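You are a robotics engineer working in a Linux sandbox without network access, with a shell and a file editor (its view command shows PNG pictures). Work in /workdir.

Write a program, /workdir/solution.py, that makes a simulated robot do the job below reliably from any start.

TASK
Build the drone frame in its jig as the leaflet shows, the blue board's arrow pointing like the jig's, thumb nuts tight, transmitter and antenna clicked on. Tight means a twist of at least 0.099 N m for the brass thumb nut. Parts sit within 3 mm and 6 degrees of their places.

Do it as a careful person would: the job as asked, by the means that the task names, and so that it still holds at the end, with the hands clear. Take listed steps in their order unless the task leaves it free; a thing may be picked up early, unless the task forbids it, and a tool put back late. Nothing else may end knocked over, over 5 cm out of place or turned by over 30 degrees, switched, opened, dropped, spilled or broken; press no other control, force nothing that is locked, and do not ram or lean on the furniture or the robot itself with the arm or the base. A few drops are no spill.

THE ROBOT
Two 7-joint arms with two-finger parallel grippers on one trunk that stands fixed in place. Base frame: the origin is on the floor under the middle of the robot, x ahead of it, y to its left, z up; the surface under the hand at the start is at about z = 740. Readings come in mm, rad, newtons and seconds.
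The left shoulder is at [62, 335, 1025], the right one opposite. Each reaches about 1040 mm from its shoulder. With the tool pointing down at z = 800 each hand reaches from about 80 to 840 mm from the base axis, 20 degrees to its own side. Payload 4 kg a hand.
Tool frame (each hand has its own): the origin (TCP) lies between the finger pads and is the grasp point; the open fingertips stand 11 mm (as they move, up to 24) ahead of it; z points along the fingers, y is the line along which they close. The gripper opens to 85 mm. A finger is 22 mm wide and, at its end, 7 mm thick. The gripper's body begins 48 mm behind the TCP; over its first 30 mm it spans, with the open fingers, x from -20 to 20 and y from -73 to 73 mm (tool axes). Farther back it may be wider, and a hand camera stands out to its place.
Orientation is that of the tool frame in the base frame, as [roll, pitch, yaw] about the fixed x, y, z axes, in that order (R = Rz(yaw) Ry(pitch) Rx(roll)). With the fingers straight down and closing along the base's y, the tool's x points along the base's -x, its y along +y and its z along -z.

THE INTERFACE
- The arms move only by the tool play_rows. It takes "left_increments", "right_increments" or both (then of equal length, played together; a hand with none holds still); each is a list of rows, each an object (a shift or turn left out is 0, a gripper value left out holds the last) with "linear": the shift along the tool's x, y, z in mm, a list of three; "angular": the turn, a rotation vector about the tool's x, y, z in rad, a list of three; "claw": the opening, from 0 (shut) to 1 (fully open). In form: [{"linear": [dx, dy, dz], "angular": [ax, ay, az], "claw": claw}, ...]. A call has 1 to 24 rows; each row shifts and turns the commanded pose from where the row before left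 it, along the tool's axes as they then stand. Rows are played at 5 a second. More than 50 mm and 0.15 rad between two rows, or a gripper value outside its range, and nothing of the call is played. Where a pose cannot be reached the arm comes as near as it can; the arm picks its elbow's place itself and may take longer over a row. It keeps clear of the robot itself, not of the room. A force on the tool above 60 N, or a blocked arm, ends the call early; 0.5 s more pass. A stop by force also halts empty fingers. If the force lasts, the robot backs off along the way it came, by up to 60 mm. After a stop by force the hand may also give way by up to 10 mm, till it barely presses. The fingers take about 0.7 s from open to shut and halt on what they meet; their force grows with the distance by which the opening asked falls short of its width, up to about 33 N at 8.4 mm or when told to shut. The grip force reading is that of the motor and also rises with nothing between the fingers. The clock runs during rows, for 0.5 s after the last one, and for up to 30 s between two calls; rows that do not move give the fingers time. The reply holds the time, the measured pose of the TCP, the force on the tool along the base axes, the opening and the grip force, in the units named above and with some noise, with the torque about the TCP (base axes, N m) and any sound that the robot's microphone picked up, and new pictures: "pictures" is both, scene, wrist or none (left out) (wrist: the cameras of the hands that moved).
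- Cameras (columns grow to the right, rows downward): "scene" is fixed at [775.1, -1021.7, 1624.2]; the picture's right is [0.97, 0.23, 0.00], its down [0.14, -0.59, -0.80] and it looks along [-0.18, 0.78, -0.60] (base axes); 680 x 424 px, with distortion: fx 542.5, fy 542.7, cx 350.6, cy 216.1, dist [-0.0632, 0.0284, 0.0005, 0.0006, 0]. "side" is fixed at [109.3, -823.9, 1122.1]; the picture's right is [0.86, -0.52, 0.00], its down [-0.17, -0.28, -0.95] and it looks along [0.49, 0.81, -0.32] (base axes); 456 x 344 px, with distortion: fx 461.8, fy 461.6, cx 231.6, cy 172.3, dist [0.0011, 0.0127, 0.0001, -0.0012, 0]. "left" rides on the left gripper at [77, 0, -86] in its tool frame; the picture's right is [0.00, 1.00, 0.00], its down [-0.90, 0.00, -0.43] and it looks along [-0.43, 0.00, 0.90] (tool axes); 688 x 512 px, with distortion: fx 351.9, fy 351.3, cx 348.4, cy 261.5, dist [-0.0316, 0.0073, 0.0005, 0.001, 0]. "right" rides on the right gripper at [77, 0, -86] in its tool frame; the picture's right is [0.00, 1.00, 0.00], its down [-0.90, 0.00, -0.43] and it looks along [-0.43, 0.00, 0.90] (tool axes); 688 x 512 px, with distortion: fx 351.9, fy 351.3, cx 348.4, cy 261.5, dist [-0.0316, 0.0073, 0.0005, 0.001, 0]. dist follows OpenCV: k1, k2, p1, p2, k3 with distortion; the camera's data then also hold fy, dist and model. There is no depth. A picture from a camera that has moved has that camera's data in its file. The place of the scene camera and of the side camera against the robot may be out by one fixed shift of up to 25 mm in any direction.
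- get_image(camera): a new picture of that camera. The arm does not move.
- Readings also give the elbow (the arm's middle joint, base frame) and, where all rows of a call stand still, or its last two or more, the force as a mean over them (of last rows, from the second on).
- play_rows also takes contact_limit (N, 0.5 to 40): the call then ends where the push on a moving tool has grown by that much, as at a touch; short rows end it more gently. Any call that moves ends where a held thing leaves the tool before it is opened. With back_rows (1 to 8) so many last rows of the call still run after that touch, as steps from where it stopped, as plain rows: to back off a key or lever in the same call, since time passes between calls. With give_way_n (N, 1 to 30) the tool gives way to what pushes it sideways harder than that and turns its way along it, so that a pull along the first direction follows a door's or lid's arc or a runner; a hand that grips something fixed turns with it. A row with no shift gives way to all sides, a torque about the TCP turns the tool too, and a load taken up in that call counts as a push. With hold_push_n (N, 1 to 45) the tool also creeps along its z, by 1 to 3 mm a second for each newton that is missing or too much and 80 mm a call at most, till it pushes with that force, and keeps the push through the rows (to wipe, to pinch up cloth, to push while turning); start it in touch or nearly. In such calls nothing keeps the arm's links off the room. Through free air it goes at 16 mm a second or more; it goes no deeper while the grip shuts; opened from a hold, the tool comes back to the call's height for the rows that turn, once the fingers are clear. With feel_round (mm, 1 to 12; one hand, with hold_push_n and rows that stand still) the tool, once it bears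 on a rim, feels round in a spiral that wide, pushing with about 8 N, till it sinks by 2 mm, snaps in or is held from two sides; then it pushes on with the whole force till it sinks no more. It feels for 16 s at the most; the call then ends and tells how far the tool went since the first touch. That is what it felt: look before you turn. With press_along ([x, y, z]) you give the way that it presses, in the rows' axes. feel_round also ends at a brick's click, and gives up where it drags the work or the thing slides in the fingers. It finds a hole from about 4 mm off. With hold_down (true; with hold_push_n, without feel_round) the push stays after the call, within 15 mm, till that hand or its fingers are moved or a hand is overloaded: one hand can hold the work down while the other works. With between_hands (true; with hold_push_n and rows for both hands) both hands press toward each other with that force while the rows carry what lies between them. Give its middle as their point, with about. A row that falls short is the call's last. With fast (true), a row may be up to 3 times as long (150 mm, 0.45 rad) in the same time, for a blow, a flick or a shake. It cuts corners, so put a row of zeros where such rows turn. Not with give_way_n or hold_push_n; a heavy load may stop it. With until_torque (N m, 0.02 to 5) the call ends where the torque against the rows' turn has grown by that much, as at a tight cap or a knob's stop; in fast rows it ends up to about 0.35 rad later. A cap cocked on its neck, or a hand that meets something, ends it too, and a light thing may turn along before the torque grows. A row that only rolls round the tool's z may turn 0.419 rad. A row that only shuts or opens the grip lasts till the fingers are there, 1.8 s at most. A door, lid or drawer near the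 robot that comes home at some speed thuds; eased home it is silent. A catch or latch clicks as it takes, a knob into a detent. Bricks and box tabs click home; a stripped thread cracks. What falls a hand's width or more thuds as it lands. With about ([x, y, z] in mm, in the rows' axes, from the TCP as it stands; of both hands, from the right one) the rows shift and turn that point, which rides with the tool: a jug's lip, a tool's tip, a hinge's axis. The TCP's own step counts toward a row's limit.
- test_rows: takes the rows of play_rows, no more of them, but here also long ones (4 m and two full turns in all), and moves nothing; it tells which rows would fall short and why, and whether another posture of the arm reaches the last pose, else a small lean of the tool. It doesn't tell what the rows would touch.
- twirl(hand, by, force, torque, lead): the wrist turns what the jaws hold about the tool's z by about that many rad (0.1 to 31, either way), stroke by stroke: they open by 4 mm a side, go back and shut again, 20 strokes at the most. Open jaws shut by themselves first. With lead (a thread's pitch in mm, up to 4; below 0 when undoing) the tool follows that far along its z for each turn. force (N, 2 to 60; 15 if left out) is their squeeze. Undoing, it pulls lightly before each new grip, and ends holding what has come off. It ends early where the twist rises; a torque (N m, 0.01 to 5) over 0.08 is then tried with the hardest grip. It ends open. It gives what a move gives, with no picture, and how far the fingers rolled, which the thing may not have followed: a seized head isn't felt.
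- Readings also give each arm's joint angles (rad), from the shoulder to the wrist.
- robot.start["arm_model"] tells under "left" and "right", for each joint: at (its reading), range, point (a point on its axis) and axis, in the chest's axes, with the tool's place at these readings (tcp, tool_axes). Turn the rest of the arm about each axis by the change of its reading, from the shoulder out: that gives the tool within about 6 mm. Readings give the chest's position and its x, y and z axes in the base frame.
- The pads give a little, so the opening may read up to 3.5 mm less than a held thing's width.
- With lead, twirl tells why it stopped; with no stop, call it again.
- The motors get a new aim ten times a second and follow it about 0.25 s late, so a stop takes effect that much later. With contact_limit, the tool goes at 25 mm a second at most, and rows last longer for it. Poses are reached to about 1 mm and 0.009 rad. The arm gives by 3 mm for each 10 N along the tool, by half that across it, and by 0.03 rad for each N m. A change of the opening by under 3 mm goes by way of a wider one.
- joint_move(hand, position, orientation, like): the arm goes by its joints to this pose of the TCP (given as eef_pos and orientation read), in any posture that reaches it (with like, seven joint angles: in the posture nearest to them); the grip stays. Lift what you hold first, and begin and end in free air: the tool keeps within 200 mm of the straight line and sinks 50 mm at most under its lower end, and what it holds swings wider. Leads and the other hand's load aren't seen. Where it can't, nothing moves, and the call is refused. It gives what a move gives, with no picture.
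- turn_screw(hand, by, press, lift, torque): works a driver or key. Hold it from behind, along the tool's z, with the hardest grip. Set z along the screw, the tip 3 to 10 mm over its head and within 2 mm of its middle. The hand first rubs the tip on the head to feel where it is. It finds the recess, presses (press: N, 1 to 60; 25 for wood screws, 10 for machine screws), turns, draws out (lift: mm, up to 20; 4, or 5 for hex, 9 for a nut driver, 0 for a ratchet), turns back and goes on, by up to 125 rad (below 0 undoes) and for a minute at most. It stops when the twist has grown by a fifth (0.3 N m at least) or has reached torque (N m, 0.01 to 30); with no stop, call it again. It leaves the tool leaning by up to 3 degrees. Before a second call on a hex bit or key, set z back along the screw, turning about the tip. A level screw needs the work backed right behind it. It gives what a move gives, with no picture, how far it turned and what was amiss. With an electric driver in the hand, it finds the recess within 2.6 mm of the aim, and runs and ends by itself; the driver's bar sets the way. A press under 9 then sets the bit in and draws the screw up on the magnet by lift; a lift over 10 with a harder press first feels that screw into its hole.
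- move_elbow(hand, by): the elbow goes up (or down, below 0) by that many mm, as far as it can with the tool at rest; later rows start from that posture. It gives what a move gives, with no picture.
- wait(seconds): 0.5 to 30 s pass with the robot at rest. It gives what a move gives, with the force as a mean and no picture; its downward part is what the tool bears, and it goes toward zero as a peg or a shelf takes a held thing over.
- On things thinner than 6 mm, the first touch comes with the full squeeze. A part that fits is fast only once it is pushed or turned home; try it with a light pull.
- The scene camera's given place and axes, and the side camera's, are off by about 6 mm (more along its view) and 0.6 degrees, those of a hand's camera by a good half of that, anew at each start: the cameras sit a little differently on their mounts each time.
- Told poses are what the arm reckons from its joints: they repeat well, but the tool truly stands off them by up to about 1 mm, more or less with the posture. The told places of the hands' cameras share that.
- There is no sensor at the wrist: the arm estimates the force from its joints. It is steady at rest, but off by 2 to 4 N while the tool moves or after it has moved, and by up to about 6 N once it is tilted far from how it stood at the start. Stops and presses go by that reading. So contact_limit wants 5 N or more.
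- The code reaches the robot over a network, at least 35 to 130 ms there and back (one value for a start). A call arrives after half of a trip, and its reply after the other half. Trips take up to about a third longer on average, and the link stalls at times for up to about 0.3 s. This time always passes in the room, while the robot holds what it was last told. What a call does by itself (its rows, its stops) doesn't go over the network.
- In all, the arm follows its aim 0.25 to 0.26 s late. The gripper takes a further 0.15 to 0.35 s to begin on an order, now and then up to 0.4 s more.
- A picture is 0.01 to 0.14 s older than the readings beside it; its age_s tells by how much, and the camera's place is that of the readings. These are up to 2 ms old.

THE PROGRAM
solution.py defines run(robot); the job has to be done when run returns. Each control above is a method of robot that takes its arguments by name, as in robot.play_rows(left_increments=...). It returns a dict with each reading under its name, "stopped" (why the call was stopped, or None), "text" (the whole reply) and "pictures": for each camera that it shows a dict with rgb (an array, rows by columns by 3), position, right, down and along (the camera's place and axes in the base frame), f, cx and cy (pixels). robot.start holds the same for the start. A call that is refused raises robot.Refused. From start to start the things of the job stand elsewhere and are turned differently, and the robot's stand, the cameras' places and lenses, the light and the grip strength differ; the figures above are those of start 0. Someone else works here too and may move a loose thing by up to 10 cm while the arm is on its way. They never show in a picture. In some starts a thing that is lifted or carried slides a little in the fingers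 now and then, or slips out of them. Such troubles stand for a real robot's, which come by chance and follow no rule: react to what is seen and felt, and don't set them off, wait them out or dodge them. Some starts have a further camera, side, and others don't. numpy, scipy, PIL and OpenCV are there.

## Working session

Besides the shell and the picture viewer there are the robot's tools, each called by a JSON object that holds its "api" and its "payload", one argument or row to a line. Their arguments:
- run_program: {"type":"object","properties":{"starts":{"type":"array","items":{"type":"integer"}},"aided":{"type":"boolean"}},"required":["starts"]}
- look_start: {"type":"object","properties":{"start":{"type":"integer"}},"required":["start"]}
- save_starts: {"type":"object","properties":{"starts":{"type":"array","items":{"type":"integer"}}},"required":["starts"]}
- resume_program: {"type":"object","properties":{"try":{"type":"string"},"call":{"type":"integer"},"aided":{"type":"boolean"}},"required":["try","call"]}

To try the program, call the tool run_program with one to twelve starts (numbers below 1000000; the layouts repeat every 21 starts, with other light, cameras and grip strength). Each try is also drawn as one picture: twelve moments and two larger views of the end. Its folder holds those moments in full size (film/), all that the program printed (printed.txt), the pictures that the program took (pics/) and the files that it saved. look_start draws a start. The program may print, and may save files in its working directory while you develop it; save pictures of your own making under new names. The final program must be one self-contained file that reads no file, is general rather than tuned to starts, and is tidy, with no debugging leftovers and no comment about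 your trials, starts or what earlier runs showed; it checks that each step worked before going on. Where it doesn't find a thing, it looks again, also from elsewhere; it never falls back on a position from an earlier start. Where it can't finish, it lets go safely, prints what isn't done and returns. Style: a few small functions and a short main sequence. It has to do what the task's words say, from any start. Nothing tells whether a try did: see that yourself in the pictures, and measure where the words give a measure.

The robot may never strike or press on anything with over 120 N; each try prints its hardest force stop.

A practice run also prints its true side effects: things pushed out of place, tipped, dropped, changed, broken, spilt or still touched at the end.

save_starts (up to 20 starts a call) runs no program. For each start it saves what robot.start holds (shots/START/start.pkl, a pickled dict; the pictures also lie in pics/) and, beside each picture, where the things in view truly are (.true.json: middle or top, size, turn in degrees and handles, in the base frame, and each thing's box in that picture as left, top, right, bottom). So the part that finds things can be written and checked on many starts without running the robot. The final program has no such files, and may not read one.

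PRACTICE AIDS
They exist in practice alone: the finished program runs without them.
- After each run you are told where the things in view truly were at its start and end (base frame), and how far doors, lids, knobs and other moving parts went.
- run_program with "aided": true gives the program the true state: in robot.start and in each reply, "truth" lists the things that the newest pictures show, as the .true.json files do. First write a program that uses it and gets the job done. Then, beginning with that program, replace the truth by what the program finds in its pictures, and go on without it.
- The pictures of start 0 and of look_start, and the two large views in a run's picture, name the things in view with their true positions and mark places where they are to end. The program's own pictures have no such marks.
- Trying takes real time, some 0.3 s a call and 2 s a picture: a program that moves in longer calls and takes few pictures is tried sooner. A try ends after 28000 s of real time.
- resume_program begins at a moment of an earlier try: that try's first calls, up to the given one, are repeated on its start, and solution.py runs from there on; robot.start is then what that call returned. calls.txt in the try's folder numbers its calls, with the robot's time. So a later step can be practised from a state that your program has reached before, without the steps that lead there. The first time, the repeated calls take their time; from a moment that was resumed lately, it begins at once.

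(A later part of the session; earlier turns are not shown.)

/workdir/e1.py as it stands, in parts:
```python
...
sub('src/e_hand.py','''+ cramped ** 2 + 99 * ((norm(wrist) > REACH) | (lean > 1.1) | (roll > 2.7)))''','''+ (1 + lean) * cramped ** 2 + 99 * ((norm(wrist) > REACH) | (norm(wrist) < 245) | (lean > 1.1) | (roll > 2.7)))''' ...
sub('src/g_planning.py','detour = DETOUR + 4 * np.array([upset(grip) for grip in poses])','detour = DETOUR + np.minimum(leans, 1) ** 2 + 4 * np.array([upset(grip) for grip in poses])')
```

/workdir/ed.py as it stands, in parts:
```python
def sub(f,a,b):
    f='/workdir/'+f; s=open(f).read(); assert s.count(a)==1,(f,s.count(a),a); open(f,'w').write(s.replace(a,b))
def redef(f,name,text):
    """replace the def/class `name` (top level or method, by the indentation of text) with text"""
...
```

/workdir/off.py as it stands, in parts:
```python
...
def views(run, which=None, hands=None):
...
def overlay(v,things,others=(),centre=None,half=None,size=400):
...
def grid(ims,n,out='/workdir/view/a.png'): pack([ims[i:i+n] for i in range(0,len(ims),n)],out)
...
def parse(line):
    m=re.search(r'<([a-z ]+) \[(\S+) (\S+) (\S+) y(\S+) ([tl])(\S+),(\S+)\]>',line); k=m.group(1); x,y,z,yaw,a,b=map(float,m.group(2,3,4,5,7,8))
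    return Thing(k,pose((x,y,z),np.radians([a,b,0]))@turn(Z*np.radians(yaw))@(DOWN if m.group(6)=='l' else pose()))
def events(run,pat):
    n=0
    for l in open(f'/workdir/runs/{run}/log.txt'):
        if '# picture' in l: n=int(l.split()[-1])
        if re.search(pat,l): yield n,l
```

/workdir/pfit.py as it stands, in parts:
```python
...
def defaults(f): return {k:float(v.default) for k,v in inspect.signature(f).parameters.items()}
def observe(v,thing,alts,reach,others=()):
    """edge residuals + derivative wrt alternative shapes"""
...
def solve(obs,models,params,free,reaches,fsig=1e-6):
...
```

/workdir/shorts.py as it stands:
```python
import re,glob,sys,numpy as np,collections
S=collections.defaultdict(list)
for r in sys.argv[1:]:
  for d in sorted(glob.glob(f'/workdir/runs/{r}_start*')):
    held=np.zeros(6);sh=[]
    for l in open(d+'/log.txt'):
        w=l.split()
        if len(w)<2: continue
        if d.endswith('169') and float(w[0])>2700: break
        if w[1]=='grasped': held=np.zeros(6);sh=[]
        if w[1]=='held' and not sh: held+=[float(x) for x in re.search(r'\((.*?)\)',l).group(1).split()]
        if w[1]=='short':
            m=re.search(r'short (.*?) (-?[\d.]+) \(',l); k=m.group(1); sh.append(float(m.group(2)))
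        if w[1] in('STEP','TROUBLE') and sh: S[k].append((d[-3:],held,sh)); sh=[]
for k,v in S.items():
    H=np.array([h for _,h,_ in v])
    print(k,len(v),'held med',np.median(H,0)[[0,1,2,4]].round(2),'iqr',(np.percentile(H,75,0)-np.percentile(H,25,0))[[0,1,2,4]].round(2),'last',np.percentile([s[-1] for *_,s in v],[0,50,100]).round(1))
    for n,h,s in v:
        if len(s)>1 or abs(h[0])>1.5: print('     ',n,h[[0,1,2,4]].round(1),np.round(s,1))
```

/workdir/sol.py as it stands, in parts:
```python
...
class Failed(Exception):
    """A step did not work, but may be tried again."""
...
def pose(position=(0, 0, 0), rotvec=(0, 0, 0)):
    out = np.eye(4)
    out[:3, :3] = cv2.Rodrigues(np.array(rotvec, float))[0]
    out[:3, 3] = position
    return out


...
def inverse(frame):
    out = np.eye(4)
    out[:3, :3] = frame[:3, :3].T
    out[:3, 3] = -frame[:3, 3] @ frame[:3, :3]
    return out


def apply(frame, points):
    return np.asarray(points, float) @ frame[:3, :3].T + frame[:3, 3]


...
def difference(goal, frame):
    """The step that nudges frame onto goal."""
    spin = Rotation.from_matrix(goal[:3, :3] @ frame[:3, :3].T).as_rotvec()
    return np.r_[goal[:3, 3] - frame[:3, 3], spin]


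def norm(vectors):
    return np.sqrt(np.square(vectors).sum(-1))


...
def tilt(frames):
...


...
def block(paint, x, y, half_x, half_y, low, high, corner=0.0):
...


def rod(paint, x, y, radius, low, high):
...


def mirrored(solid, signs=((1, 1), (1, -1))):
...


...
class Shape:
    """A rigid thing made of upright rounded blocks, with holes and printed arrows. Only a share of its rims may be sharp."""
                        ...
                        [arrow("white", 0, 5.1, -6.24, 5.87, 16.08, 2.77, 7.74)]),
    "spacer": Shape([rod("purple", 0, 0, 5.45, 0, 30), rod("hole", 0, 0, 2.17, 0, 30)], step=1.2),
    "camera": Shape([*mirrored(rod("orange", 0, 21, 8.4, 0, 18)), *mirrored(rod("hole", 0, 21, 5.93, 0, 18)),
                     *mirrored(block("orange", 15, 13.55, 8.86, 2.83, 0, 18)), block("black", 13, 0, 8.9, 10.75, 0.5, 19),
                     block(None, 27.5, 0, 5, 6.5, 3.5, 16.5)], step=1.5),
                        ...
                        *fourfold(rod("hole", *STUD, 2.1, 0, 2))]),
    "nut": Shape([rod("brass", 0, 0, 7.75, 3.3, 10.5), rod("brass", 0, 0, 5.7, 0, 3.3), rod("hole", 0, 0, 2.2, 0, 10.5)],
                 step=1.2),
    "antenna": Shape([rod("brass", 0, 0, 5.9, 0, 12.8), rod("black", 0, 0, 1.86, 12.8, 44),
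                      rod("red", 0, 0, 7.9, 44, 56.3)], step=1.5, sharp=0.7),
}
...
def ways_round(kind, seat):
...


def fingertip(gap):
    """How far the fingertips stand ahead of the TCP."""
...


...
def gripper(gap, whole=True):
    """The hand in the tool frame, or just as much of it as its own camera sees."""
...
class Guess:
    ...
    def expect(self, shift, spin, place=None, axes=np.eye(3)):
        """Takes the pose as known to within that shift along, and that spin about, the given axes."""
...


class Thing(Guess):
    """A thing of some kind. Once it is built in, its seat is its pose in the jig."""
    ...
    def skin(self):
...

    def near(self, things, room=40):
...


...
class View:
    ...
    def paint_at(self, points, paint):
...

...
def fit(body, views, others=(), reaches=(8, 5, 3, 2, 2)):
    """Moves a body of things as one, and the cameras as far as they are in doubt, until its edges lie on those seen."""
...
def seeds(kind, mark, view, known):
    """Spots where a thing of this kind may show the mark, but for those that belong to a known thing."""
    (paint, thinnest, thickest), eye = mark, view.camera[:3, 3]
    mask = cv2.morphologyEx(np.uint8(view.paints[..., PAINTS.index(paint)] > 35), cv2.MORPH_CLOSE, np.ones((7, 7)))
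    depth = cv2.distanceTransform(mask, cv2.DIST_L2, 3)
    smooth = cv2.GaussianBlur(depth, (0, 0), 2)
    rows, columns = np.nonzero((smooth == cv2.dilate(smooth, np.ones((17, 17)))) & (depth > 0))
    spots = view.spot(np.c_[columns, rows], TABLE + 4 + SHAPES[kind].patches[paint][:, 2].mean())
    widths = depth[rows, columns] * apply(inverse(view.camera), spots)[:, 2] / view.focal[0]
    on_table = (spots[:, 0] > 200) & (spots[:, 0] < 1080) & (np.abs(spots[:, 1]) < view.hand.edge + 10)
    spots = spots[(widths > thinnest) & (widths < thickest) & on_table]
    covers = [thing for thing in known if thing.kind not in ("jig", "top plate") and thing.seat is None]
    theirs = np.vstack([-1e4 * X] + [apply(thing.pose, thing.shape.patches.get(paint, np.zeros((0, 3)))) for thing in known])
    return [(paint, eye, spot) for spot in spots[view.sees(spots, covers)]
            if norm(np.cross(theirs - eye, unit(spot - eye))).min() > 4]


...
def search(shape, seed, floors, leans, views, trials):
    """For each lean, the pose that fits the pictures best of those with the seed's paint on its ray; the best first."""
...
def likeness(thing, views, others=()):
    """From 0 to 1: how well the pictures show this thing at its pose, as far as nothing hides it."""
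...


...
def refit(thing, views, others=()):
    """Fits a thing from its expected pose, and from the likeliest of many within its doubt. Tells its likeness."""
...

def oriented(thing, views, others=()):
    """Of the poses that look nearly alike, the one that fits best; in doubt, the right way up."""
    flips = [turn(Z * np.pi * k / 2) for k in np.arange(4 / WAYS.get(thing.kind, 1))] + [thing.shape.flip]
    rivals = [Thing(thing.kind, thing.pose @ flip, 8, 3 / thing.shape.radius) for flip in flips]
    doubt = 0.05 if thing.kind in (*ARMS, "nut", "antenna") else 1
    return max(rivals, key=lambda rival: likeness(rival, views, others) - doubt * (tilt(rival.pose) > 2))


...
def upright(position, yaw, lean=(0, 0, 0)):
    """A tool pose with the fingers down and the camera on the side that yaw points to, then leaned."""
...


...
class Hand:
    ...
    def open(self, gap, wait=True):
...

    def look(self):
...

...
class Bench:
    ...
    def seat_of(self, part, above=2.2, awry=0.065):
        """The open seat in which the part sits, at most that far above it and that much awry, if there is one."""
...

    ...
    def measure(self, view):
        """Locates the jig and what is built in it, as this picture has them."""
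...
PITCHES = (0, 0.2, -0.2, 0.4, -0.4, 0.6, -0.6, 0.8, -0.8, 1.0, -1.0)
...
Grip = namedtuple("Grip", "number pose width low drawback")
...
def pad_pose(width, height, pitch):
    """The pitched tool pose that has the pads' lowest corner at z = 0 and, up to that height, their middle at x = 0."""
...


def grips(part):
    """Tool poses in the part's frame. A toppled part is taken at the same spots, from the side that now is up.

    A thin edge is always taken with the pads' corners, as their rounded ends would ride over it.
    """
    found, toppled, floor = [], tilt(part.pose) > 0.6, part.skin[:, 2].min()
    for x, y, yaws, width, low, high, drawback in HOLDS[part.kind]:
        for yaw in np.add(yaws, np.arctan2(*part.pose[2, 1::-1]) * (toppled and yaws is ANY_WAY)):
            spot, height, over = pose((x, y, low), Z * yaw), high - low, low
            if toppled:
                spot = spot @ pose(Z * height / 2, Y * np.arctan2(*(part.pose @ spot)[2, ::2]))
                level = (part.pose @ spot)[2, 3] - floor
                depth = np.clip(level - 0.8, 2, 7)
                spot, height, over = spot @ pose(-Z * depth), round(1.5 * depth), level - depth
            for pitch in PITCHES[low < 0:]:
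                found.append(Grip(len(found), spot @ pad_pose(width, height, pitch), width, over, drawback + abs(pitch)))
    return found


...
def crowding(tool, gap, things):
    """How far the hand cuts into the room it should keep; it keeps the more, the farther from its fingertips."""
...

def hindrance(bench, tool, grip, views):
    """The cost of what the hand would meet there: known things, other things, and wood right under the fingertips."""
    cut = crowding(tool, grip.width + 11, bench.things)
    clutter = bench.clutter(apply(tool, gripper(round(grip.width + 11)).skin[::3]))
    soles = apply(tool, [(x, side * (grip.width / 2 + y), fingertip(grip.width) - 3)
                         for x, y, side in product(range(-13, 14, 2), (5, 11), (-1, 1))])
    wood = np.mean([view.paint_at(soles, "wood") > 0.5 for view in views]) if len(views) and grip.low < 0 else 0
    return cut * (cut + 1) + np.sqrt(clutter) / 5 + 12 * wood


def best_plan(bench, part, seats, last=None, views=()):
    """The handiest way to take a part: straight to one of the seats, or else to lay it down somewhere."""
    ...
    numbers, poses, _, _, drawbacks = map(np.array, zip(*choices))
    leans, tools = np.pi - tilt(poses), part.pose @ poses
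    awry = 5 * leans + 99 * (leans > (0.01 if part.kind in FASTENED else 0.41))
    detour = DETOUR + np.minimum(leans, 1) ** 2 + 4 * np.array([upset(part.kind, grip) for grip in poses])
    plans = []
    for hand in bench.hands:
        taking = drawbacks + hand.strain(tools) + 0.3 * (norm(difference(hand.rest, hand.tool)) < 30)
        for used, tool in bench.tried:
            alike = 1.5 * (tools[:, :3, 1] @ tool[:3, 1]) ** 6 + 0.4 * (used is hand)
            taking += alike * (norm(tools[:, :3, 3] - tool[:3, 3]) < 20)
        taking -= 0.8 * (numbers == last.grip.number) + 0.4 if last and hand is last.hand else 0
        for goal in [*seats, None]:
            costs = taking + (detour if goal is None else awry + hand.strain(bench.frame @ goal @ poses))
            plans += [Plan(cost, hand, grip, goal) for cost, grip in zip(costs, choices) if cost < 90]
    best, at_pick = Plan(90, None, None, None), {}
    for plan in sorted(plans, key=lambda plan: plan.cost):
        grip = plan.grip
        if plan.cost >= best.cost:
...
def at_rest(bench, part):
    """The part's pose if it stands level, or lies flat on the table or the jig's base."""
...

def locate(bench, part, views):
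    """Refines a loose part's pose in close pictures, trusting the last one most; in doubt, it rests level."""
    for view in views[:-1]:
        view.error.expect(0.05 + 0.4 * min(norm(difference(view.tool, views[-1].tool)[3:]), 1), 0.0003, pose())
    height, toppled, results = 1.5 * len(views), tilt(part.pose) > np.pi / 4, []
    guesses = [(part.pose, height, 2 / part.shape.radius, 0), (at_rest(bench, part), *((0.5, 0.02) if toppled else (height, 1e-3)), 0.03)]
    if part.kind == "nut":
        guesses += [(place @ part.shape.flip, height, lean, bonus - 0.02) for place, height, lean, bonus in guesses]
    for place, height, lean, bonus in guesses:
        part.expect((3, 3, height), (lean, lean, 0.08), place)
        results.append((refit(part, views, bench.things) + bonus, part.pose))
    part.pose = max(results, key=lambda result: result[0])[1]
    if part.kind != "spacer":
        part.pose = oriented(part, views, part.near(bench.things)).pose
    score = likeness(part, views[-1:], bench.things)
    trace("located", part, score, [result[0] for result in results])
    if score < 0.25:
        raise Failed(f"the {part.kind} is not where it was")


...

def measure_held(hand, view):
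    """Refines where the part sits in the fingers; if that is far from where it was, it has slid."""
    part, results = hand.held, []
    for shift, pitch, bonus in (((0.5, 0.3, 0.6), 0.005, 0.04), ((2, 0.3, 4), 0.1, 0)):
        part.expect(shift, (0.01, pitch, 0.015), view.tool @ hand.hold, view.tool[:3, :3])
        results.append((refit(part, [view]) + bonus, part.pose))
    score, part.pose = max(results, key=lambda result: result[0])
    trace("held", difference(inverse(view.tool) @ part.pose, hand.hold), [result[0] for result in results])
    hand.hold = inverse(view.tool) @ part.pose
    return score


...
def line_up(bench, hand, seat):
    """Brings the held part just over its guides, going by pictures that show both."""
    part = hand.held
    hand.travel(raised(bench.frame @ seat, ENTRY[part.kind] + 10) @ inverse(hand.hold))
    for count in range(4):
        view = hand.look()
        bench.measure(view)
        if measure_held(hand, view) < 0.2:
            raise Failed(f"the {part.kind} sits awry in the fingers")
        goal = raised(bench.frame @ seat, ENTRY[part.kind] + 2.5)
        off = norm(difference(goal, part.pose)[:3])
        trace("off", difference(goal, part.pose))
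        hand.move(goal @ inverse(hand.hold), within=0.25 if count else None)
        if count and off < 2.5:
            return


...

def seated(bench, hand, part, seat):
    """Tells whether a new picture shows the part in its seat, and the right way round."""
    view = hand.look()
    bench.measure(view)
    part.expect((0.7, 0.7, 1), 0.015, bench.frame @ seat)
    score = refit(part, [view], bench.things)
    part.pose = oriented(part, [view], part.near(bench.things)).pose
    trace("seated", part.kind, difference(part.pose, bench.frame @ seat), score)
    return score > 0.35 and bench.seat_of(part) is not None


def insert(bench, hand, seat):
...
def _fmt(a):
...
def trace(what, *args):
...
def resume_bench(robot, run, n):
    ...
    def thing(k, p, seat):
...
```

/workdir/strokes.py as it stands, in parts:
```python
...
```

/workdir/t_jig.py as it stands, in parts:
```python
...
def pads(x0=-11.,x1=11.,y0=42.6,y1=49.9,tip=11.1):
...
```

```bash
cd /workdir && export OMP_NUM_THREADS=1; cat > t_held.py <<'E'
from pfit import *
import collections
def cases(kinds,runs=('039',)):
  out=[]
  for r in runs:
    for d in sorted(glob.glob(f'/workdir/runs/{r}_start*')):
        run=d.split('/')[-1]; cur=None
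        if run.endswith('169'): continue
        for n,l in events(run,' (plan|grasped|held|short|STEP|TROUBLE) '):
            w=l.split()
            if w[1]=='plan':
                k=parse(l).kind; m=re.search(r'(left|right) \[(\S+) (\S+) (\S+) y(\S+) l(\S+),(\S+)\]',l)
                if m: g=np.array(m.groups()[1:],float); grip=upright(g[:3],np.radians(g[3]),np.radians([g[4],g[5],0]))
            elif w[1]=='grasped': cur=dict(run=run,kind=k,hold=inverse(grip@pose(eval(l.split('grasped')[1]))),pics=[],short=[],d=np.zeros(6),t=w[0])
            elif cur is None: continue
            elif w[1]=='held' and not cur['short']: cur['pics'].append(n); cur['d']+=[float(x) for x in re.search(r'\((.*?)\)',l).group(1).split()]
            elif w[1]=='short':
                m=re.search(r'short (.*?) (-?[\d.]+) \((.*)\)',l); cur['short'].append(float(m.group(2))); cur['off']=np.array(m.group(3).split(),float)
            elif w[1] in('STEP','TROUBLE'):
                if cur['short'] and w[1]=='STEP' and cur['kind'] in kinds and cur['pics']: out.append(cur)
                cur=None
  return out
def spacer(r=5.45,h=30,hole=2.17): return Shape([rod("purple", 0, 0, r, 0, h), rod("hole", 0, 0, hole, 0, h)], step=1.2)
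def nut(r=7.75,a=3.3,h=10.5,r2=5.7,hole=2.2): return Shape([rod("brass", 0, 0, r, a, h), rod("brass", 0, 0, r2, 0, a), rod("hole", 0, 0, hole, 0, h)],step=1.2)
def antenna(r=5.9,a=12.8,r2=1.86,b=44,r3=7.9,h=56.3): return Shape([rod("brass", 0, 0, r, 0, a), rod("black", 0, 0, r2, a, b),rod("red", 0, 0, r3, b, h)], step=1.5, sharp=0.7)
def camera(y=21,r=8.4,hole=5.93,h=18,x1=15,y1=13.55,hx=8.86,hy=2.83,x2=13,hx2=8.9,hy2=10.75,h2=19): return Shape([*mirrored(rod("orange", 0, y, r, 0, h)), *mirrored(rod("hole", 0, y, hole, 0, h)),
                     *mirrored(block("orange", x1, y1, hx, hy, 0, h)), block("black", x2, 0, hx2, hy2, 0.5, h2),block(None, 27.5, 0, 5, 6.5, 3.5, 16.5)], step=1.5)
if __name__=='__main__':
  import sys
  for k in sys.argv[1:]:
    f=globals()[k]; P=defaults(f); obs=[]
    for c in cases([k]):
        v=views(c['run'],c['pics'][-1:])[0]; hold=pose(Z*(c['d'][2]+c['short'][-1]+0.15))@c['hold']
        t=Thing(k,v.tool@hold); t.expect((1,0.3,0.02),(0.005,0.005,0.015),t.pose,v.tool[:3,:3]); refit(t,[v]); obs.append((v,t,c,hold))
    for it in range(4):
        sh=f(**P); alts=[f(**{**P,q:P[q]+1e-5}) for q in P]; H=np.eye(len(P))*30; b=np.zeros(len(P))
        for v,t,c,hold in obs:
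            t.shape=sh; fit([t],[v],(),(3,2)); A,C,Pp,F,w,off=observe(v,t,alts,3)
            tr=np.linalg.inv(t.doubt@t.doubt.T); Haa=A.T@(A*w[:,None])+tr; Hap=A.T@(Pp*w[:,None]); ba=A.T@(w*off)+tr@difference(t.expected,t.pose)
            H+=Pp.T@(Pp*w[:,None])-Hap.T@np.linalg.solve(Haa,Hap); b+=Pp.T@(w*off)-Hap.T@np.linalg.solve(Haa,ba)
        print(k,{q:round(x,2) for q,x in P.items()},'like',np.mean([likeness(t,[v]) for v,t,*_ in obs]).round(3),'dx',np.round(np.percentile([(inverse(v.tool)@t.pose-hold)[0,3] for v,t,c,hold in obs],[10,50,90]),2))
        for q,s in zip(P,np.linalg.solve(H,b)): P[q]+=float(s)
    print([(c['run'][-3:],round(float(c['d'][0]-(inverse(v.tool)@t.pose-hold)[0,3]),1),len(c['short'])) for v,t,c,hold in obs])
    grid([overlay(v,[t] if j else [],centre=t.middle,half=t.shape.radius*4.2,size=300) for v,t,c,hold in obs[::max(len(obs)//4,1)][:4] for j in (0,1)],4,f'/workdir/view/{k}.png')
E
python t_held.py spacer nut antenna camera | sed "s/'//g"
```

```text
spacer {r: 5.45, h: 30.0, hole: 2.17} like 0.449 dx [-0.26  0.23  0.96]
spacer {r: 5.32, h: 29.82, hole: 2.33} like 0.521 dx [-0.34  0.11  0.94]
spacer {r: 5.25, h: 29.84, hole: 2.38} like 0.541 dx [-0.33  0.08  0.9 ]
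spacer {r: 5.2, h: 29.89, hole: 2.39} like 0.545 dx [-0.29  0.11  0.92]
[(170, -1.3, 1), (170, -0.7, 1), (170, -0.6, 1), (170, -2.5, 2), (173, -0.3, 2), (173, -0.3, 1), (173, -0.0, 1), (173, 0.1, 1), (175, -1.3, 2), (175, -0.0, 1), (175, -2.8, 2), (175, -0.4, 1), (178, -2.1, 2), (178, -1.1, 2), (178, 0.0, 1), (178, -0.4, 1), (180, -0.2, 1), (180, -0.5, 1), (180, -0.4, 1), (180, -0.9, 2), (184, -1.1, 2), (184, -2.1, 2), (184, -0.8, 1), (184, -0.8, 1), (185, -0.3, 2), (185, -0.4, 1), (185, -0.9, 1), (185, -0.4, 1), (188, -2.9, 2), (188, -0.5, 1), (188, -0.5, 1), (188, -0.3, 1)]
nut {r: 7.75, a: 3.3, h: 10.5, r2: 5.7, hole: 2.2} like 0.498 dx [-0.55 -0.29  0.09]
nut {r: 7.6, a: 3.12, h: 10.74, r2: 5.69, hole: 2.32} like 0.556 dx [-0.48 -0.23  0.22]
nut {r: 7.53, a: 3.01, h: 10.88, r2: 5.68, hole: 2.36} like 0.575 dx [-0.43 -0.18  0.26]
nut {r: 7.5, a: 2.97, h: 10.93, r2: 5.67, hole: 2.37} like 0.576 dx [-0.39 -0.15  0.28]
[(170, -0.2, 1), (170, -0.3, 1), (170, -0.3, 1), (170, 0.0, 1), (173, 0.5, 1), (173, -0.4, 1), (173, -0.3, 1), (173, -0.1, 1), (175, 0.0, 1), (175, 0.2, 1), (175, 0.2, 1), (175, -0.1, 1), (178, 0.1, 1), (178, -0.3, 1), (178, -0.8, 2), (178, -0.0, 1), (180, 0.1, 1), (180, -0.5, 1), (180, -1.6, 2), (180, -0.2, 1), (184, -0.3, 1), (184, -0.7, 1), (184, -0.6, 1), (184, -0.2, 1), (185, -0.9, 2), (185, -0.3, 2), (185, -0.1, 1), (185, 0.0, 1), (188, -0.8, 1), (188, -0.3, 1), (188, -0.3, 1), (188, -0.0, 1)]
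numpy/_core/fromnumeric.py:3860: RuntimeWarning: Mean of empty slice.
  return _methods._mean(a, axis=axis, dtype=dtype,
numpy/_core/_methods.py:144: RuntimeWarning: invalid value encountered in scalar divide
  ret = ret.dtype.type(ret / rcount)
Traceback (most recent call last):
  File "/workdir/t_held.py", line 41, in <module>
    print(k,{q:round(x,2) for q,x in P.items()},'like',np.mean([likeness(t,[v]) for v,t,*_ in obs]).round(3),'dx',np.round(np.percentile([(inverse(v.tool)@t.pose-hold)[0,3] for v,t,c,hold in obs],[10,50,90]),2))
                                                                                                                           ~~~~~~~~~~~~~^^^^^^^^^^^^^^^^^^^^^^^^^^^^^^^^^^^^^^^^^^^^^^^^^^^^^^^^^^^^^^^^^^^^^^^
IndexError: index -1 is out of bounds for axis 0 with size 0
```

View /workdir/view/spacer.png

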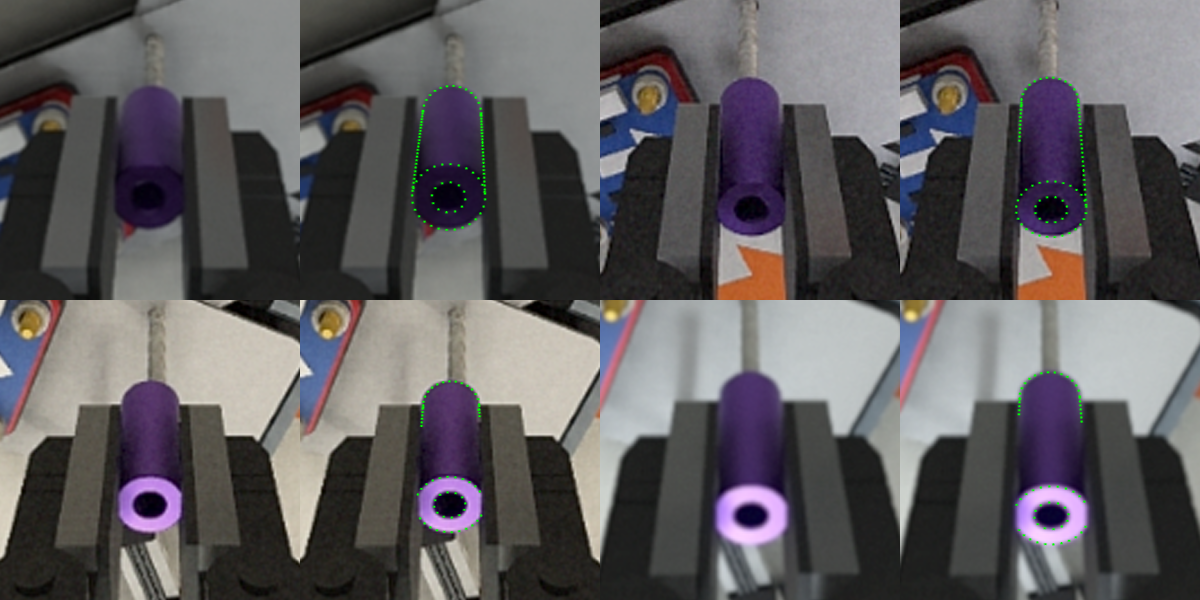

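```bash
cd /workdir && export OMP_NUM_THREADS=1; sed -i "s/|STEP|TROUBLE) '/|STEP|TROUBLE|fastened) '/; s/elif w\[1\] in('STEP','TROUBLE'):/elif w[1] in('STEP','TROUBLE','fastened'):/; s/w\[1\]=='STEP' and cur/w[1]!='TROUBLE' and cur/" t_held.py; sed -i 's/for it in range(4)/for it in range(6)/; s/        print(k,{q/        if it in (0,5): print(k,{q/' t_held.py; python t_held.py antenna camera | sed "s/'//g"; python -c "
import cv2,numpy as np
cv2.imwrite('view/a.png',np.vstack([cv2.imread('view/antenna.png')[:300],cv2.imread('view/camera.png')]))"
```

```text
antenna {r: 5.9, a: 12.8, r2: 1.86, b: 44.0, r3: 7.9, h: 56.3} like 0.515 dx [-0.17  0.12  0.23]
antenna {r: 5.89, a: 12.88, r2: 1.73, b: 43.57, r3: 7.54, h: 56.37} like 0.624 dx [-0.16  0.2   0.27]
[(170, -1.5, 2), (173, -0.1, 1), (175, -0.6, 2), (178, -1.8, 2), (180, -0.4, 1), (184, -0.8, 1), (185, -0.9, 2), (188, -1.5, 2)]
camera {y: 21.0, r: 8.4, hole: 5.93, h: 18.0, x1: 15.0, y1: 13.55, hx: 8.86, hy: 2.83, x2: 13.0, hx2: 8.9, hy2: 10.75, h2: 19.0} like 0.55 dx [-0.14  0.28  0.5 ]
camera {y: 21.03, r: 8.44, hole: 5.92, h: 17.26, x1: 15.11, y1: 13.58, hx: 8.86, hy: 2.8, x2: 13.0, hx2: 8.72, hy2: 10.63, h2: 18.77} like 0.634 dx [-0.67 -0.15  0.16]
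[(173, 0.1, 2), (175, -0.4, 2), (178, -0.1, 2), (180, -0.2, 2), (184, 0.1, 1), (185, -0.1, 1), (188, 0.2, 2)]
```

View /workdir/view/a.png

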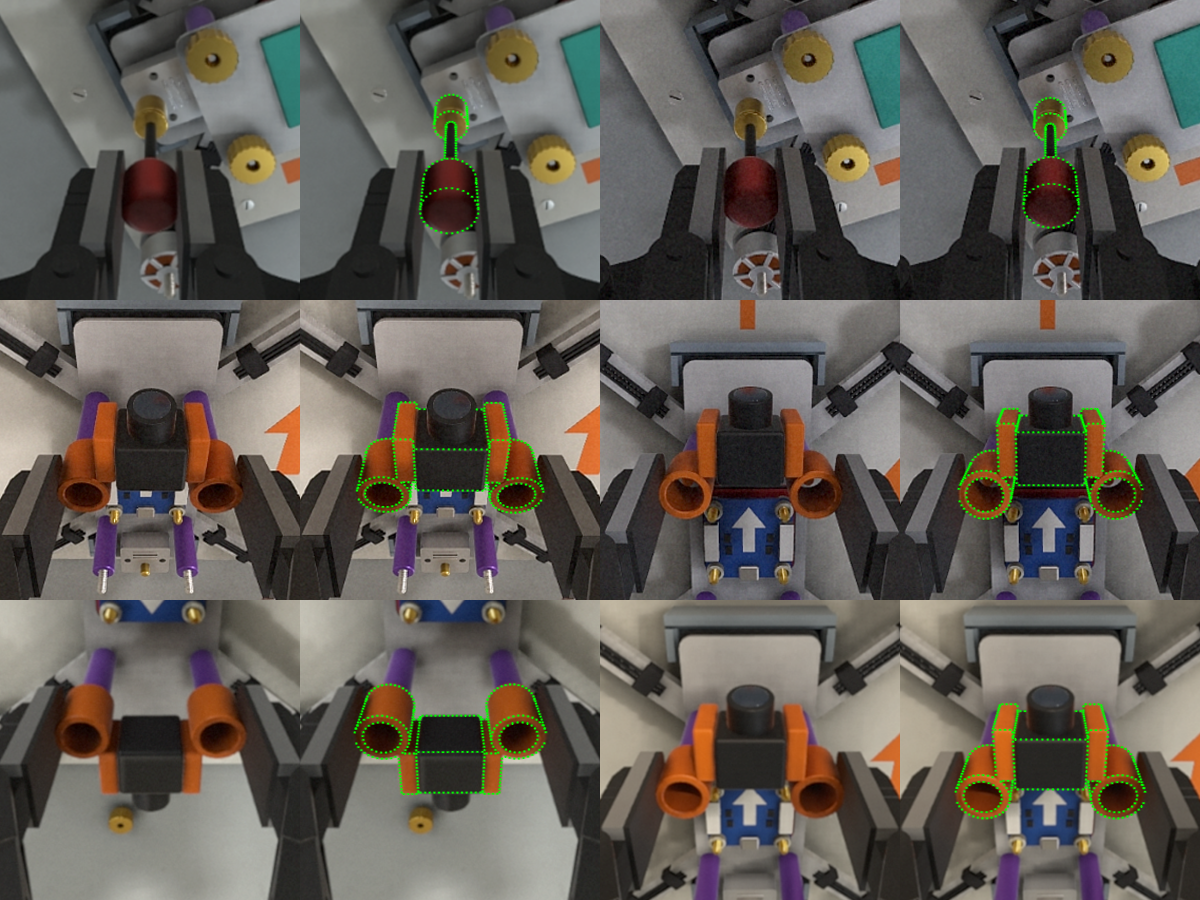

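```bash
cd /workdir && export OMP_NUM_THREADS=1; V=1 W=200 ./lg 039_start175 2410 2450 | grep -v picture | head -20;  V=1 W=200 G="located|plan|TROUBLE|again|contact_limit|grasped|picture" ./lg 039_start175 2915 3050 | cut -c1-170
```

```text
2411.9 located <nut [804.67 27.77 739.19 y-140.5 t0.0,-0.0]> 0.66 [0.68, 0.70, 0.35, 0.36]
2415.0 located <nut [804.26 27.61 739.99 y-140.5 t0.0,0.0]> 0.67 [0.71, 0.74, 0.30, 0.31]
2419.0 . r 5 {cl: 6} [799.70 26.80 769.60 y16.9 l6.4,-21.8] g27.2 F[-0.4, 0.6, 0.4]
2420.4 grasped [0.02, -0.0, -0.22]
2426.6 held (-2.65 -0.05 1.98 -0.01 -6.86 -0.02) [0.45, 0.47]
2430.0 . r 8 {cl: 6} [447.90 -5.80 769.80 y112.8 l27.0,11.5] g15.6 F[0.8, 0.4, 1.9]
2432.3 STEP 15 nut cpu 189
2437.8 located <nut [781.93 -45.64 738.69 y-116.4 t-0.0,-0.0]> 0.69 [0.69, 0.72, 0.36, 0.38]
2442.0 located <nut [781.56 -45.42 739.76 y-116.4 t-0.0,0.0]> 0.56 [0.68, 0.68, 0.27, 0.33]
2447.5 . r 5 {cl: 6} [778.60 -46.00 768.40 y-3.9 l-0.7,-11.5] g27.2 F[0.2, 1.0, 0.9]
2449.1 grasped [-0.1, 0.0, 0.5]
2919.9 # picture 229
2919.9 located <nut [732.22 -219.46 744.39 y141.4 t-52.1,9.8]> 0.60 [0.60, 0.38, 0.33, 0.21]
2919.9 plan <nut [732.22 -219.46 744.39 y141.4 t-52.1,9.8]> 2.87 right [-6.35 11.98 20.74 y-62.1 l-36.8,-19.5] False 1
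2923.3 # picture 230
2923.3 located <nut [732.36 -219.33 743.55 y142.2 t-46.9,11.1]> 0.70 [0.68, 0.37, 0.36, 0.30]
2923.3 plan <nut [732.36 -219.33 743.55 y142.2 t-46.9,11.1]> 2.75 right [-5.12 11.22 21.84 y-65.5 l-33.4,-15.3] False 1
2931.7 . r 5 {cl: 6} [734.40 -211.40 770.50 y76.8 l-11.3,2.3] g27.2 F[-2.2, 2.6, 3.7]
2931.7 TROUBLE the fingers do not get round the nut
2937.7 # picture 231
2939.7 # picture 232
2942.6 # picture 233
2944.8 # picture 234
2944.8 again [<nut [732.35 -219.29 743.78 y142.2 t-50.0,11.8]>, <nut [659.41 142.29 805.42 y-22.6 t0.4,0.3]>]
2944.8 plan <nut [732.35 -219.29 743.78 y142.2 t-50.0,11.8]> 5.92 right [-5.47 11.97 21.12 y-65.4 l-36.3,-16.6] False 16
2950.7 # picture 235
2950.7 located <nut [732.43 -219.53 744.32 y141.4 t-52.1,9.9]> 0.60 [0.59, 0.37, 0.32, 0.23]
2950.7 plan <nut [732.43 -219.53 744.32 y141.4 t-52.1,9.9]> 4.81 right [-6.34 12.00 20.74 y-62.2 l-36.8,-19.4] False 6
2953.9 # picture 236
2953.9 located <nut [732.48 -219.40 743.80 y141.8 t-49.2,10.3]> 0.72 [0.68, 0.37, 0.36, 0.29]
2953.9 plan <nut [732.48 -219.40 743.80 y141.8 t-49.2,10.3]> 4.75 right [-5.71 11.53 21.38 y-63.6 l-34.8,-17.2] False 6
2958.1 . r 5 {cl: 6} [734.30 -211.90 770.40 y78.1 l-11.4,2.0] g26.8 F[-2.3, 1.6, 4.5]
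2958.1 TROUBLE the fingers do not get round the nut
2963.3 # picture 237
2965.2 # picture 238
2967.4 # picture 239
2969.6 # picture 240
2969.6 again [<nut [732.49 -219.44 744.48 y141.3 t-50.5,11.8]>, <nut [659.41 142.29 805.42 y-22.6 t0.4,0.3]>]
2969.6 plan <nut [732.49 -219.44 744.48 y141.3 t-50.5,11.8]> 7.83 right [-5.73 11.97 21.02 y-64.4 l-36.5,-17.4] False 27
2975.0 # picture 241
2975.0 located <nut [732.15 -219.21 744.84 y140.7 t-51.7,10.3]> 0.62 [0.62, 0.35, 0.32, 0.21]
2975.0 plan <nut [732.15 -219.21 744.84 y140.7 t-51.7,10.3]> 6.65 right [-6.34 11.89 20.83 y-61.9 l-36.4,-19.4] False 18
2979.2 # picture 242
2979.2 located <nut [732.31 -219.18 744.28 y141.0 t-48.8,10.6]> 0.71 [0.69, 0.36, 0.37, 0.28]
2979.2 plan <nut [732.31 -219.18 744.28 y141.0 t-48.8,10.6]> 6.59 right [-5.75 11.42 21.46 y-63.3 l-34.4,-17.3] False 17
2983.2 . r 5 {cl: 6} [735.00 -211.10 770.30 y77.7 l-11.6,2.2] g26.8 F[-1.0, 1.7, 4.6]
2983.2 TROUBLE the fingers do not get round the nut
2988.4 # picture 243
2990.4 # picture 244
2992.6 # picture 245
2994.9 # picture 246
2994.9 again [<nut [732.57 -219.47 744.40 y140.7 t-50.8,12.0]>, <nut [659.41 142.29 805.42 y-22.6 t0.4,0.3]>]
2994.9 plan <nut [732.57 -219.47 744.40 y140.7 t-50.8,12.0]> 9.74 right [-5.87 12.00 20.94 y-63.9 l-36.6,-17.9] False 28
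3000.0 # picture 247
3000.0 located <nut [732.20 -219.49 744.81 y139.9 t-51.7,10.1]> 0.60 [0.60, 0.37, 0.34, 0.25]
3000.0 plan <nut [732.20 -219.49 744.81 y139.9 t-51.7,10.1]> 8.55 right [-6.53 11.80 20.82 y-61.0 l-36.1,-20.0] False 27
3003.3 # picture 248
3003.3 located <nut [732.45 -219.55 743.86 y140.4 t-48.9,10.8]> 0.71 [0.68, 0.38, 0.36, 0.28]
3003.3 plan <nut [732.45 -219.55 743.86 y140.4 t-48.9,10.8]> 8.49 right [-5.84 11.41 21.43 y-62.9 l-34.4,-17.6] False 25
3008.9 . r 5 {cl: 6} [735.40 -212.10 770.50 y77.5 l-11.3,2.4] g27.2 F[-2.2, 2.2, 5.2]
3010.3 grasped [-0.96, 0.0, -3.44]
3012.7 TROUBLE the nut slipped out of the fingers
3018.6 # picture 249
3020.8 # picture 250
3023.0 # picture 251
3024.9 # picture 252
3024.9 again [<nut [658.90 -198.76 747.77 y-162.2 t-84.0,38.9]>, <nut [659.41 142.29 805.42 y-22.6 t0.4,0.3]>]
3024.9 plan <nut [658.90 -198.76 747.77 y-162.2 t-84.0,38.9]> 5.21 right [13.64 14.81 11.45 y-132.7 l-51.3,47.2] False 1
3030.9 # picture 253
3030.9 located <nut [659.10 -198.90 746.59 y-163.9 t-80.8,40.4]> 0.63 [0.61, 0.67, 0.36, 0.39]
3030.9 plan <nut [659.10 -198.90 746.59 y-163.9 t-80.8,40.4]> 3.86 right [13.53 14.68 12.24 y-132.7 l-49.6,45.7] False 1
3035.0 # picture 254
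3035.0 located <nut [658.82 -198.59 747.31 y-164.8 t-80.3,41.7]> 0.65 [0.68, 0.69, 0.29, 0.31]
3035.0 plan <nut [658.82 -198.59 747.31 y-164.8 t-80.3,41.7]> 3.86 right [13.53 14.69 12.20 y-132.7 l-49.7,45.8] False 1
3039.4 . r 6 {cl: 6} [664.70 -187.60 766.30 y62.5 l-20.2,10.5] g27.6 F[-2.0, 2.3, 2.7]
3041.0 grasped [0.81, -0.0, 0.18]
3048.2 # picture 255
```

```bash
cd /workdir && export OMP_NUM_THREADS=1; S=300 N=4 ./pc 039_start175 732,-215,745 45 229 230 232 234
```

```text
(no output)
```

View /workdir/view/a.png

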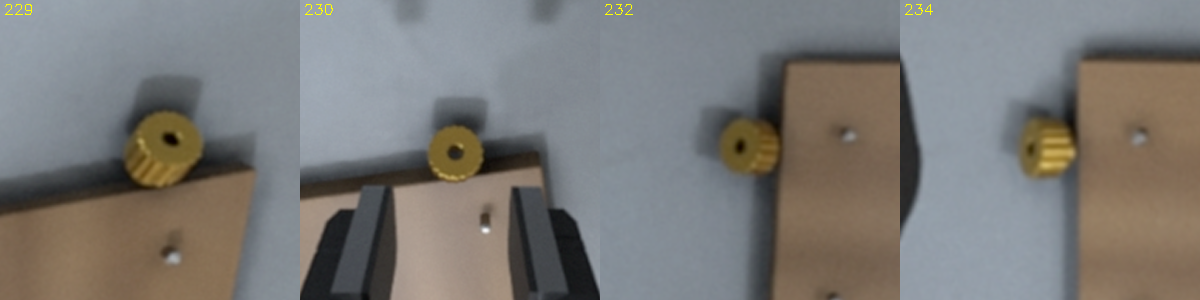

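```bash
cd /workdir && export OMP_NUM_THREADS=1; python - <<'E'
from ed import *
# models
sub('src/b_parts.py','rod("purple", 0, 0, 5.45, 0, 30), rod("hole", 0, 0, 2.17, 0, 30)','rod("purple", 0, 0, 5.25, 0, 30), rod("hole", 0, 0, 2.35, 0, 30)')
sub('src/b_parts.py','rod("brass", 0, 0, 7.75, 3.3, 10.5), rod("brass", 0, 0, 5.7, 0, 3.3), rod("hole", 0, 0, 2.2, 0, 10.5)','rod("brass", 0, 0, 7.55, 3, 10.9), rod("brass", 0, 0, 5.7, 0, 3), rod("hole", 0, 0, 2.35, 0, 10.9)')
sub('src/b_parts.py','rod("black", 0, 0, 1.86, 12.8, 44)','rod("black", 0, 0, 1.75, 12.8, 43.7)')
sub('src/b_parts.py','rod("red", 0, 0, 7.9, 44, 56.3)','rod("red", 0, 0, 7.6, 43.7, 56.3)')
sub('src/b_parts.py','''rod("orange", 0, 21, 8.4, 0, 18)), *mirrored(rod("hole", 0, 21, 5.93, 0, 18)),
                     *mirrored(block("orange", 15, 13.55, 8.86, 2.83, 0, 18)), block("black", 13, 0, 8.9, 10.75, 0.5, 19),''','''rod("orange", 0, 21, 8.44, 0, 17.2)), *mirrored(rod("hole", 0, 21, 5.93, 0, 17.2)),
                     *mirrored(block("orange", 15.1, 13.6, 8.86, 2.8, 0, 17.2)), block("black", 13, 0, 8.7, 10.6, 0.5, 18.7),''')
# pivot
redef('src/c_vision.py','expect','''
    def expect(self, shift, spin, place=None, frame=None):
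        """Takes the pose as known to within that shift along, and that spin about, the frame's axes."""
        self.pose = self.expected = self.pose if place is None else place
        frame = pose(self.pose[:3, 3]) if frame is None else frame
        axes = np.kron(np.eye(2), frame[:3, :3])
        axes[:3, 3:] = np.cross(frame[:3, :3].T, (self.pose - frame)[:3, 3]).T
        self.doubt = axes * np.r_[np.ones(3) * shift, np.ones(3) * spin]
''')
sub('src/d_finding.py','''def oriented(''','''def best_fit(thing, guesses, views, others=(), frame=None):
    """Fits a thing from each guess (pose, shift, spin, bonus) and keeps the best. Tells its likeness."""
    results = []
    for place, shift, spin, bonus in guesses:
        thing.expect(shift, spin, place, frame)
        results.append((refit(thing, views, others), bonus, thing.pose))
    trace("fits", [sum(result[:2]) for result in results])
    score, _, thing.pose = max(results, key=lambda result: sum(result[:2]))
    return score


def oriented(''')
sub('src/d_finding.py','''thing.kind not in ("jig", "top plate") and''','''thing.kind not in ("jig", "middle plate", "top plate") and''')
redef('src/h_handling.py','locate','''
def locate(bench, part, views):
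    """Refines a loose part's pose in close pictures, trusting the last one most; in doubt, it rests level."""
    for view in views[:-1]:
        view.error.expect(0.05 + 0.4 * min(norm(difference(view.tool, views[-1].tool)[3:]), 1), 0.0003, pose())
    shift, lean = (3, 3, 1.5 * len(views)), 2 / part.shape.radius
    level = ((3, 3, 0.5), (0.02, 0.02, 0.08)) if tilt(part.pose) > np.pi / 4 else (shift, (1e-3, 1e-3, 0.08))
    guesses = [(part.pose, shift, (lean, lean, 0.08), 0), (at_rest(bench, part), *level, 0.03)]
    if part.kind == "nut":
        guesses += [(place @ part.shape.flip, *doubt, bonus - 0.02) for place, *doubt, bonus in guesses]
    best_fit(part, guesses, views, bench.things)
    if part.kind != "spacer":
        part.pose = oriented(part, views, part.near(bench.things)).pose
    score = likeness(part, views[-1:], bench.things)
    trace("located", part, score)
    if score < 0.25:
        raise Failed(f"the {part.kind} is not where it was")
''')
redef('src/h_handling.py','measure_held','''
def measure_held(hand, view):
    """Refines where the part sits in the fingers; it may have slid down in them, or tipped between the pads."""
    part, place = hand.held, view.tool @ hand.hold
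    guesses = [(place, (0.5, 0.3, 0.5), (0.01, 0.005, 0.015), 0.04), (place, (0.6, 0.3, 4), (0.01, 0.1, 0.015), 0)]
    score = best_fit(part, guesses, [view], frame=view.tool @ pose(Z * (fingertip(hand.gap) - 6)))
    trace("held", difference(inverse(view.tool) @ part.pose, hand.hold), score)
    hand.hold = inverse(view.tool) @ part.pose
    return score
''')
redef('src/h_handling.py','seated','''
def seated(bench, hand, part, seat):
    """Tells whether a new picture shows the part in its seat rather than beside it, and the right way round."""
    view = hand.look()
    bench.measure(view)
    guesses = [(bench.frame @ seat, (0.7, 0.7, 1), 0.015, 0.05), (part.pose, (4, 4, 0.5), 0.015, 0)]
    score = best_fit(part, guesses, [view], bench.things)
    part.pose = oriented(part, [view], part.near(bench.things)).pose
    trace("seated", part.kind, difference(part.pose, bench.frame @ seat), score)
    return score > 0.4 and bench.seat_of(part) is not None
''')
sub('src/h_handling.py','if measure_held(hand, view) < 0.2:','if measure_held(hand, view) < 0.18:')
# grips
sub('src/g_planning.py','''            for pitch in PITCHES[low < 0:]:
                found.append(Grip(len(found), spot @ pad_pose(width, height, pitch), width, over, drawback + abs(pitch)))''','''            for pitch, aside in [*product(PITCHES[low < 0:], [0]), *product(PITCHES[:3], [-6, 6] * toppled)]:
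                tool = spot @ pose(X * aside) @ pad_pose(width, height, pitch)
                found.append(Grip(len(found), tool, width, over, drawback + abs(pitch) + abs(aside) / 12))''')
sub('src/g_planning.py','found, toppled, floor = [], tilt(part.pose) > 0.6,','found, toppled, floor = [], bool(tilt(part.pose) > 0.6),')
redef('src/g_planning.py','hindrance','''
def hindrance(bench, tool, grip, views):
    """The cost of what the hand would meet there: known things, other things, and wood right under the fingertips."""
    cut = crowding(tool, grip.width + 11, bench.things)
    soles = apply(tool, [(x, side * (grip.width / 2 + y), fingertip(grip.width) - 3)
                         for x, y, side in product(range(-13, 14, 2), (5, 11), (-1, 1))])
    clutter = np.sqrt(bench.clutter(apply(tool, gripper(round(grip.width + 11)).skin[::3]))) + bench.clutter(soles) / 2
    wood = np.mean([view.paint_at(soles, "wood") > 0.5 for view in views]) if len(views) and grip.low < 0 else 0
    return cut * (cut + 1) + clutter / 5 + 12 * wood
''')
sub('src/g_planning.py','''            alike = 1.5 * (tools[:, :3, 1] @ tool[:3, 1]) ** 6 + 0.4 * (used is hand)
            taking += alike * (norm(tools[:, :3, 3] - tool[:3, 3]) < 20)''','''            apart = norm(tools[:, :3, 3] - tool[:3, 3])
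            taking += ((tools[:, :3, 1] @ tool[:3, 1]) ** 6 * (1 + (apart < 3)) + 0.4 * (used is hand)) * (apart < 20)''')
E
python build.py; cat > t_plans.py <<'E'
# compare first plans of old and new code on recorded states
import sys,types,importlib.util,glob,pickle,time
import numpy as np
def load(name,text):
    m=types.ModuleType(name); exec(compile(text,name,'exec'),m.__dict__); m.trace=lambda *a:None; return m
old=load('old',''.join(open(f).read() for f in sorted(glob.glob('src_039/*.py')))+open('dev.py').read()); new=load('new',open('sol.py').read())
for run in sys.argv[1:]:
    res=[]
    for m in (old,new):
        b=m.resume_bench(None,run,0); out=[]; t0=time.time()
        for h in b.hands: h.tool=h.rest; h.gap=85
        for part in b.loose:
            seat=[s for k,s in m.STEPS if k==part.kind][0]
            try: p=m.best_plan(b,part,m.ways_round(part.kind,seat)); out.append((part,p.cost,p.hand.side[0],m._fmt(p.grip.pose),p.seat is not None))
            except m.Failed: out.append((part,99,'-','-',False))
        res.append(out); print(run,f'{time.time()-t0:.0f}s',end=' ')
    print()
    for a,c in zip(*res):
        if a[2:]!=c[2:] and (abs(a[1]-c[1])>.05) or abs(a[1]-c[1])>.4: print('  ',old._fmt(a[0]),f'{a[1]:.1f}',*a[2:],'->',f'{c[1]:.1f}',*c[2:])
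E
python t_plans.py 039_start175 039_start170 039_start178 039_start180 039_start188 | sed -E 's/(\.[0-9])[0-9]/\1/g; s/\.0\b//g'
```

```text
1724 lines
039_start175 3s 039_start175 4s 
   <nut [732.6 -219.1 743.7 y141.3 t-49.2,9.1]> 4.3 r [-6 11.3 21.4 y-61.9 l-34.1,-18.2] False -> 4.7 r [-4.2 7.9 26 y-61.9 l-34.1,-18.2] False
   <bottom plate [454.9 236.3 739.4 y84.2 t-0.2,0.1]> 0.2 r [-42 0 35.9 y0 l-0,-0] True -> 0.8 r [-42 0 35.9 y0 l-0,-0] True
039_start170 3s 039_start170 3s 
039_start178 3s 039_start178 3s 
   <top plate [599.8 308.1 752.1 y-80.7 t0.1,0.9]> 3 l [-8.6 0 17.8 y180 l0,-11.5] True -> 3.5 l [-8.6 0 17.8 y180 l0,-11.5] True
039_start180 2s 039_start180 3s 
   <top plate [751.7 190.5 752.4 y-85.5 t0,0.1]> 2.3 l [-8.6 0 17.8 y-0 l-0,-11.5] True -> 2.6 l [-22.6 0 17.8 y-0 l-0,-11.5] True
039_start188 3s 039_start188 3s 
   <top plate [652.7 324.1 752 y-81.6 t-0.3,-0.1]> 3.7 l [-40.3 0 17.8 y0 l-0,11.5] True -> 3.8 l [8.6 -0 17.8 y180 l0,11.5] True
```

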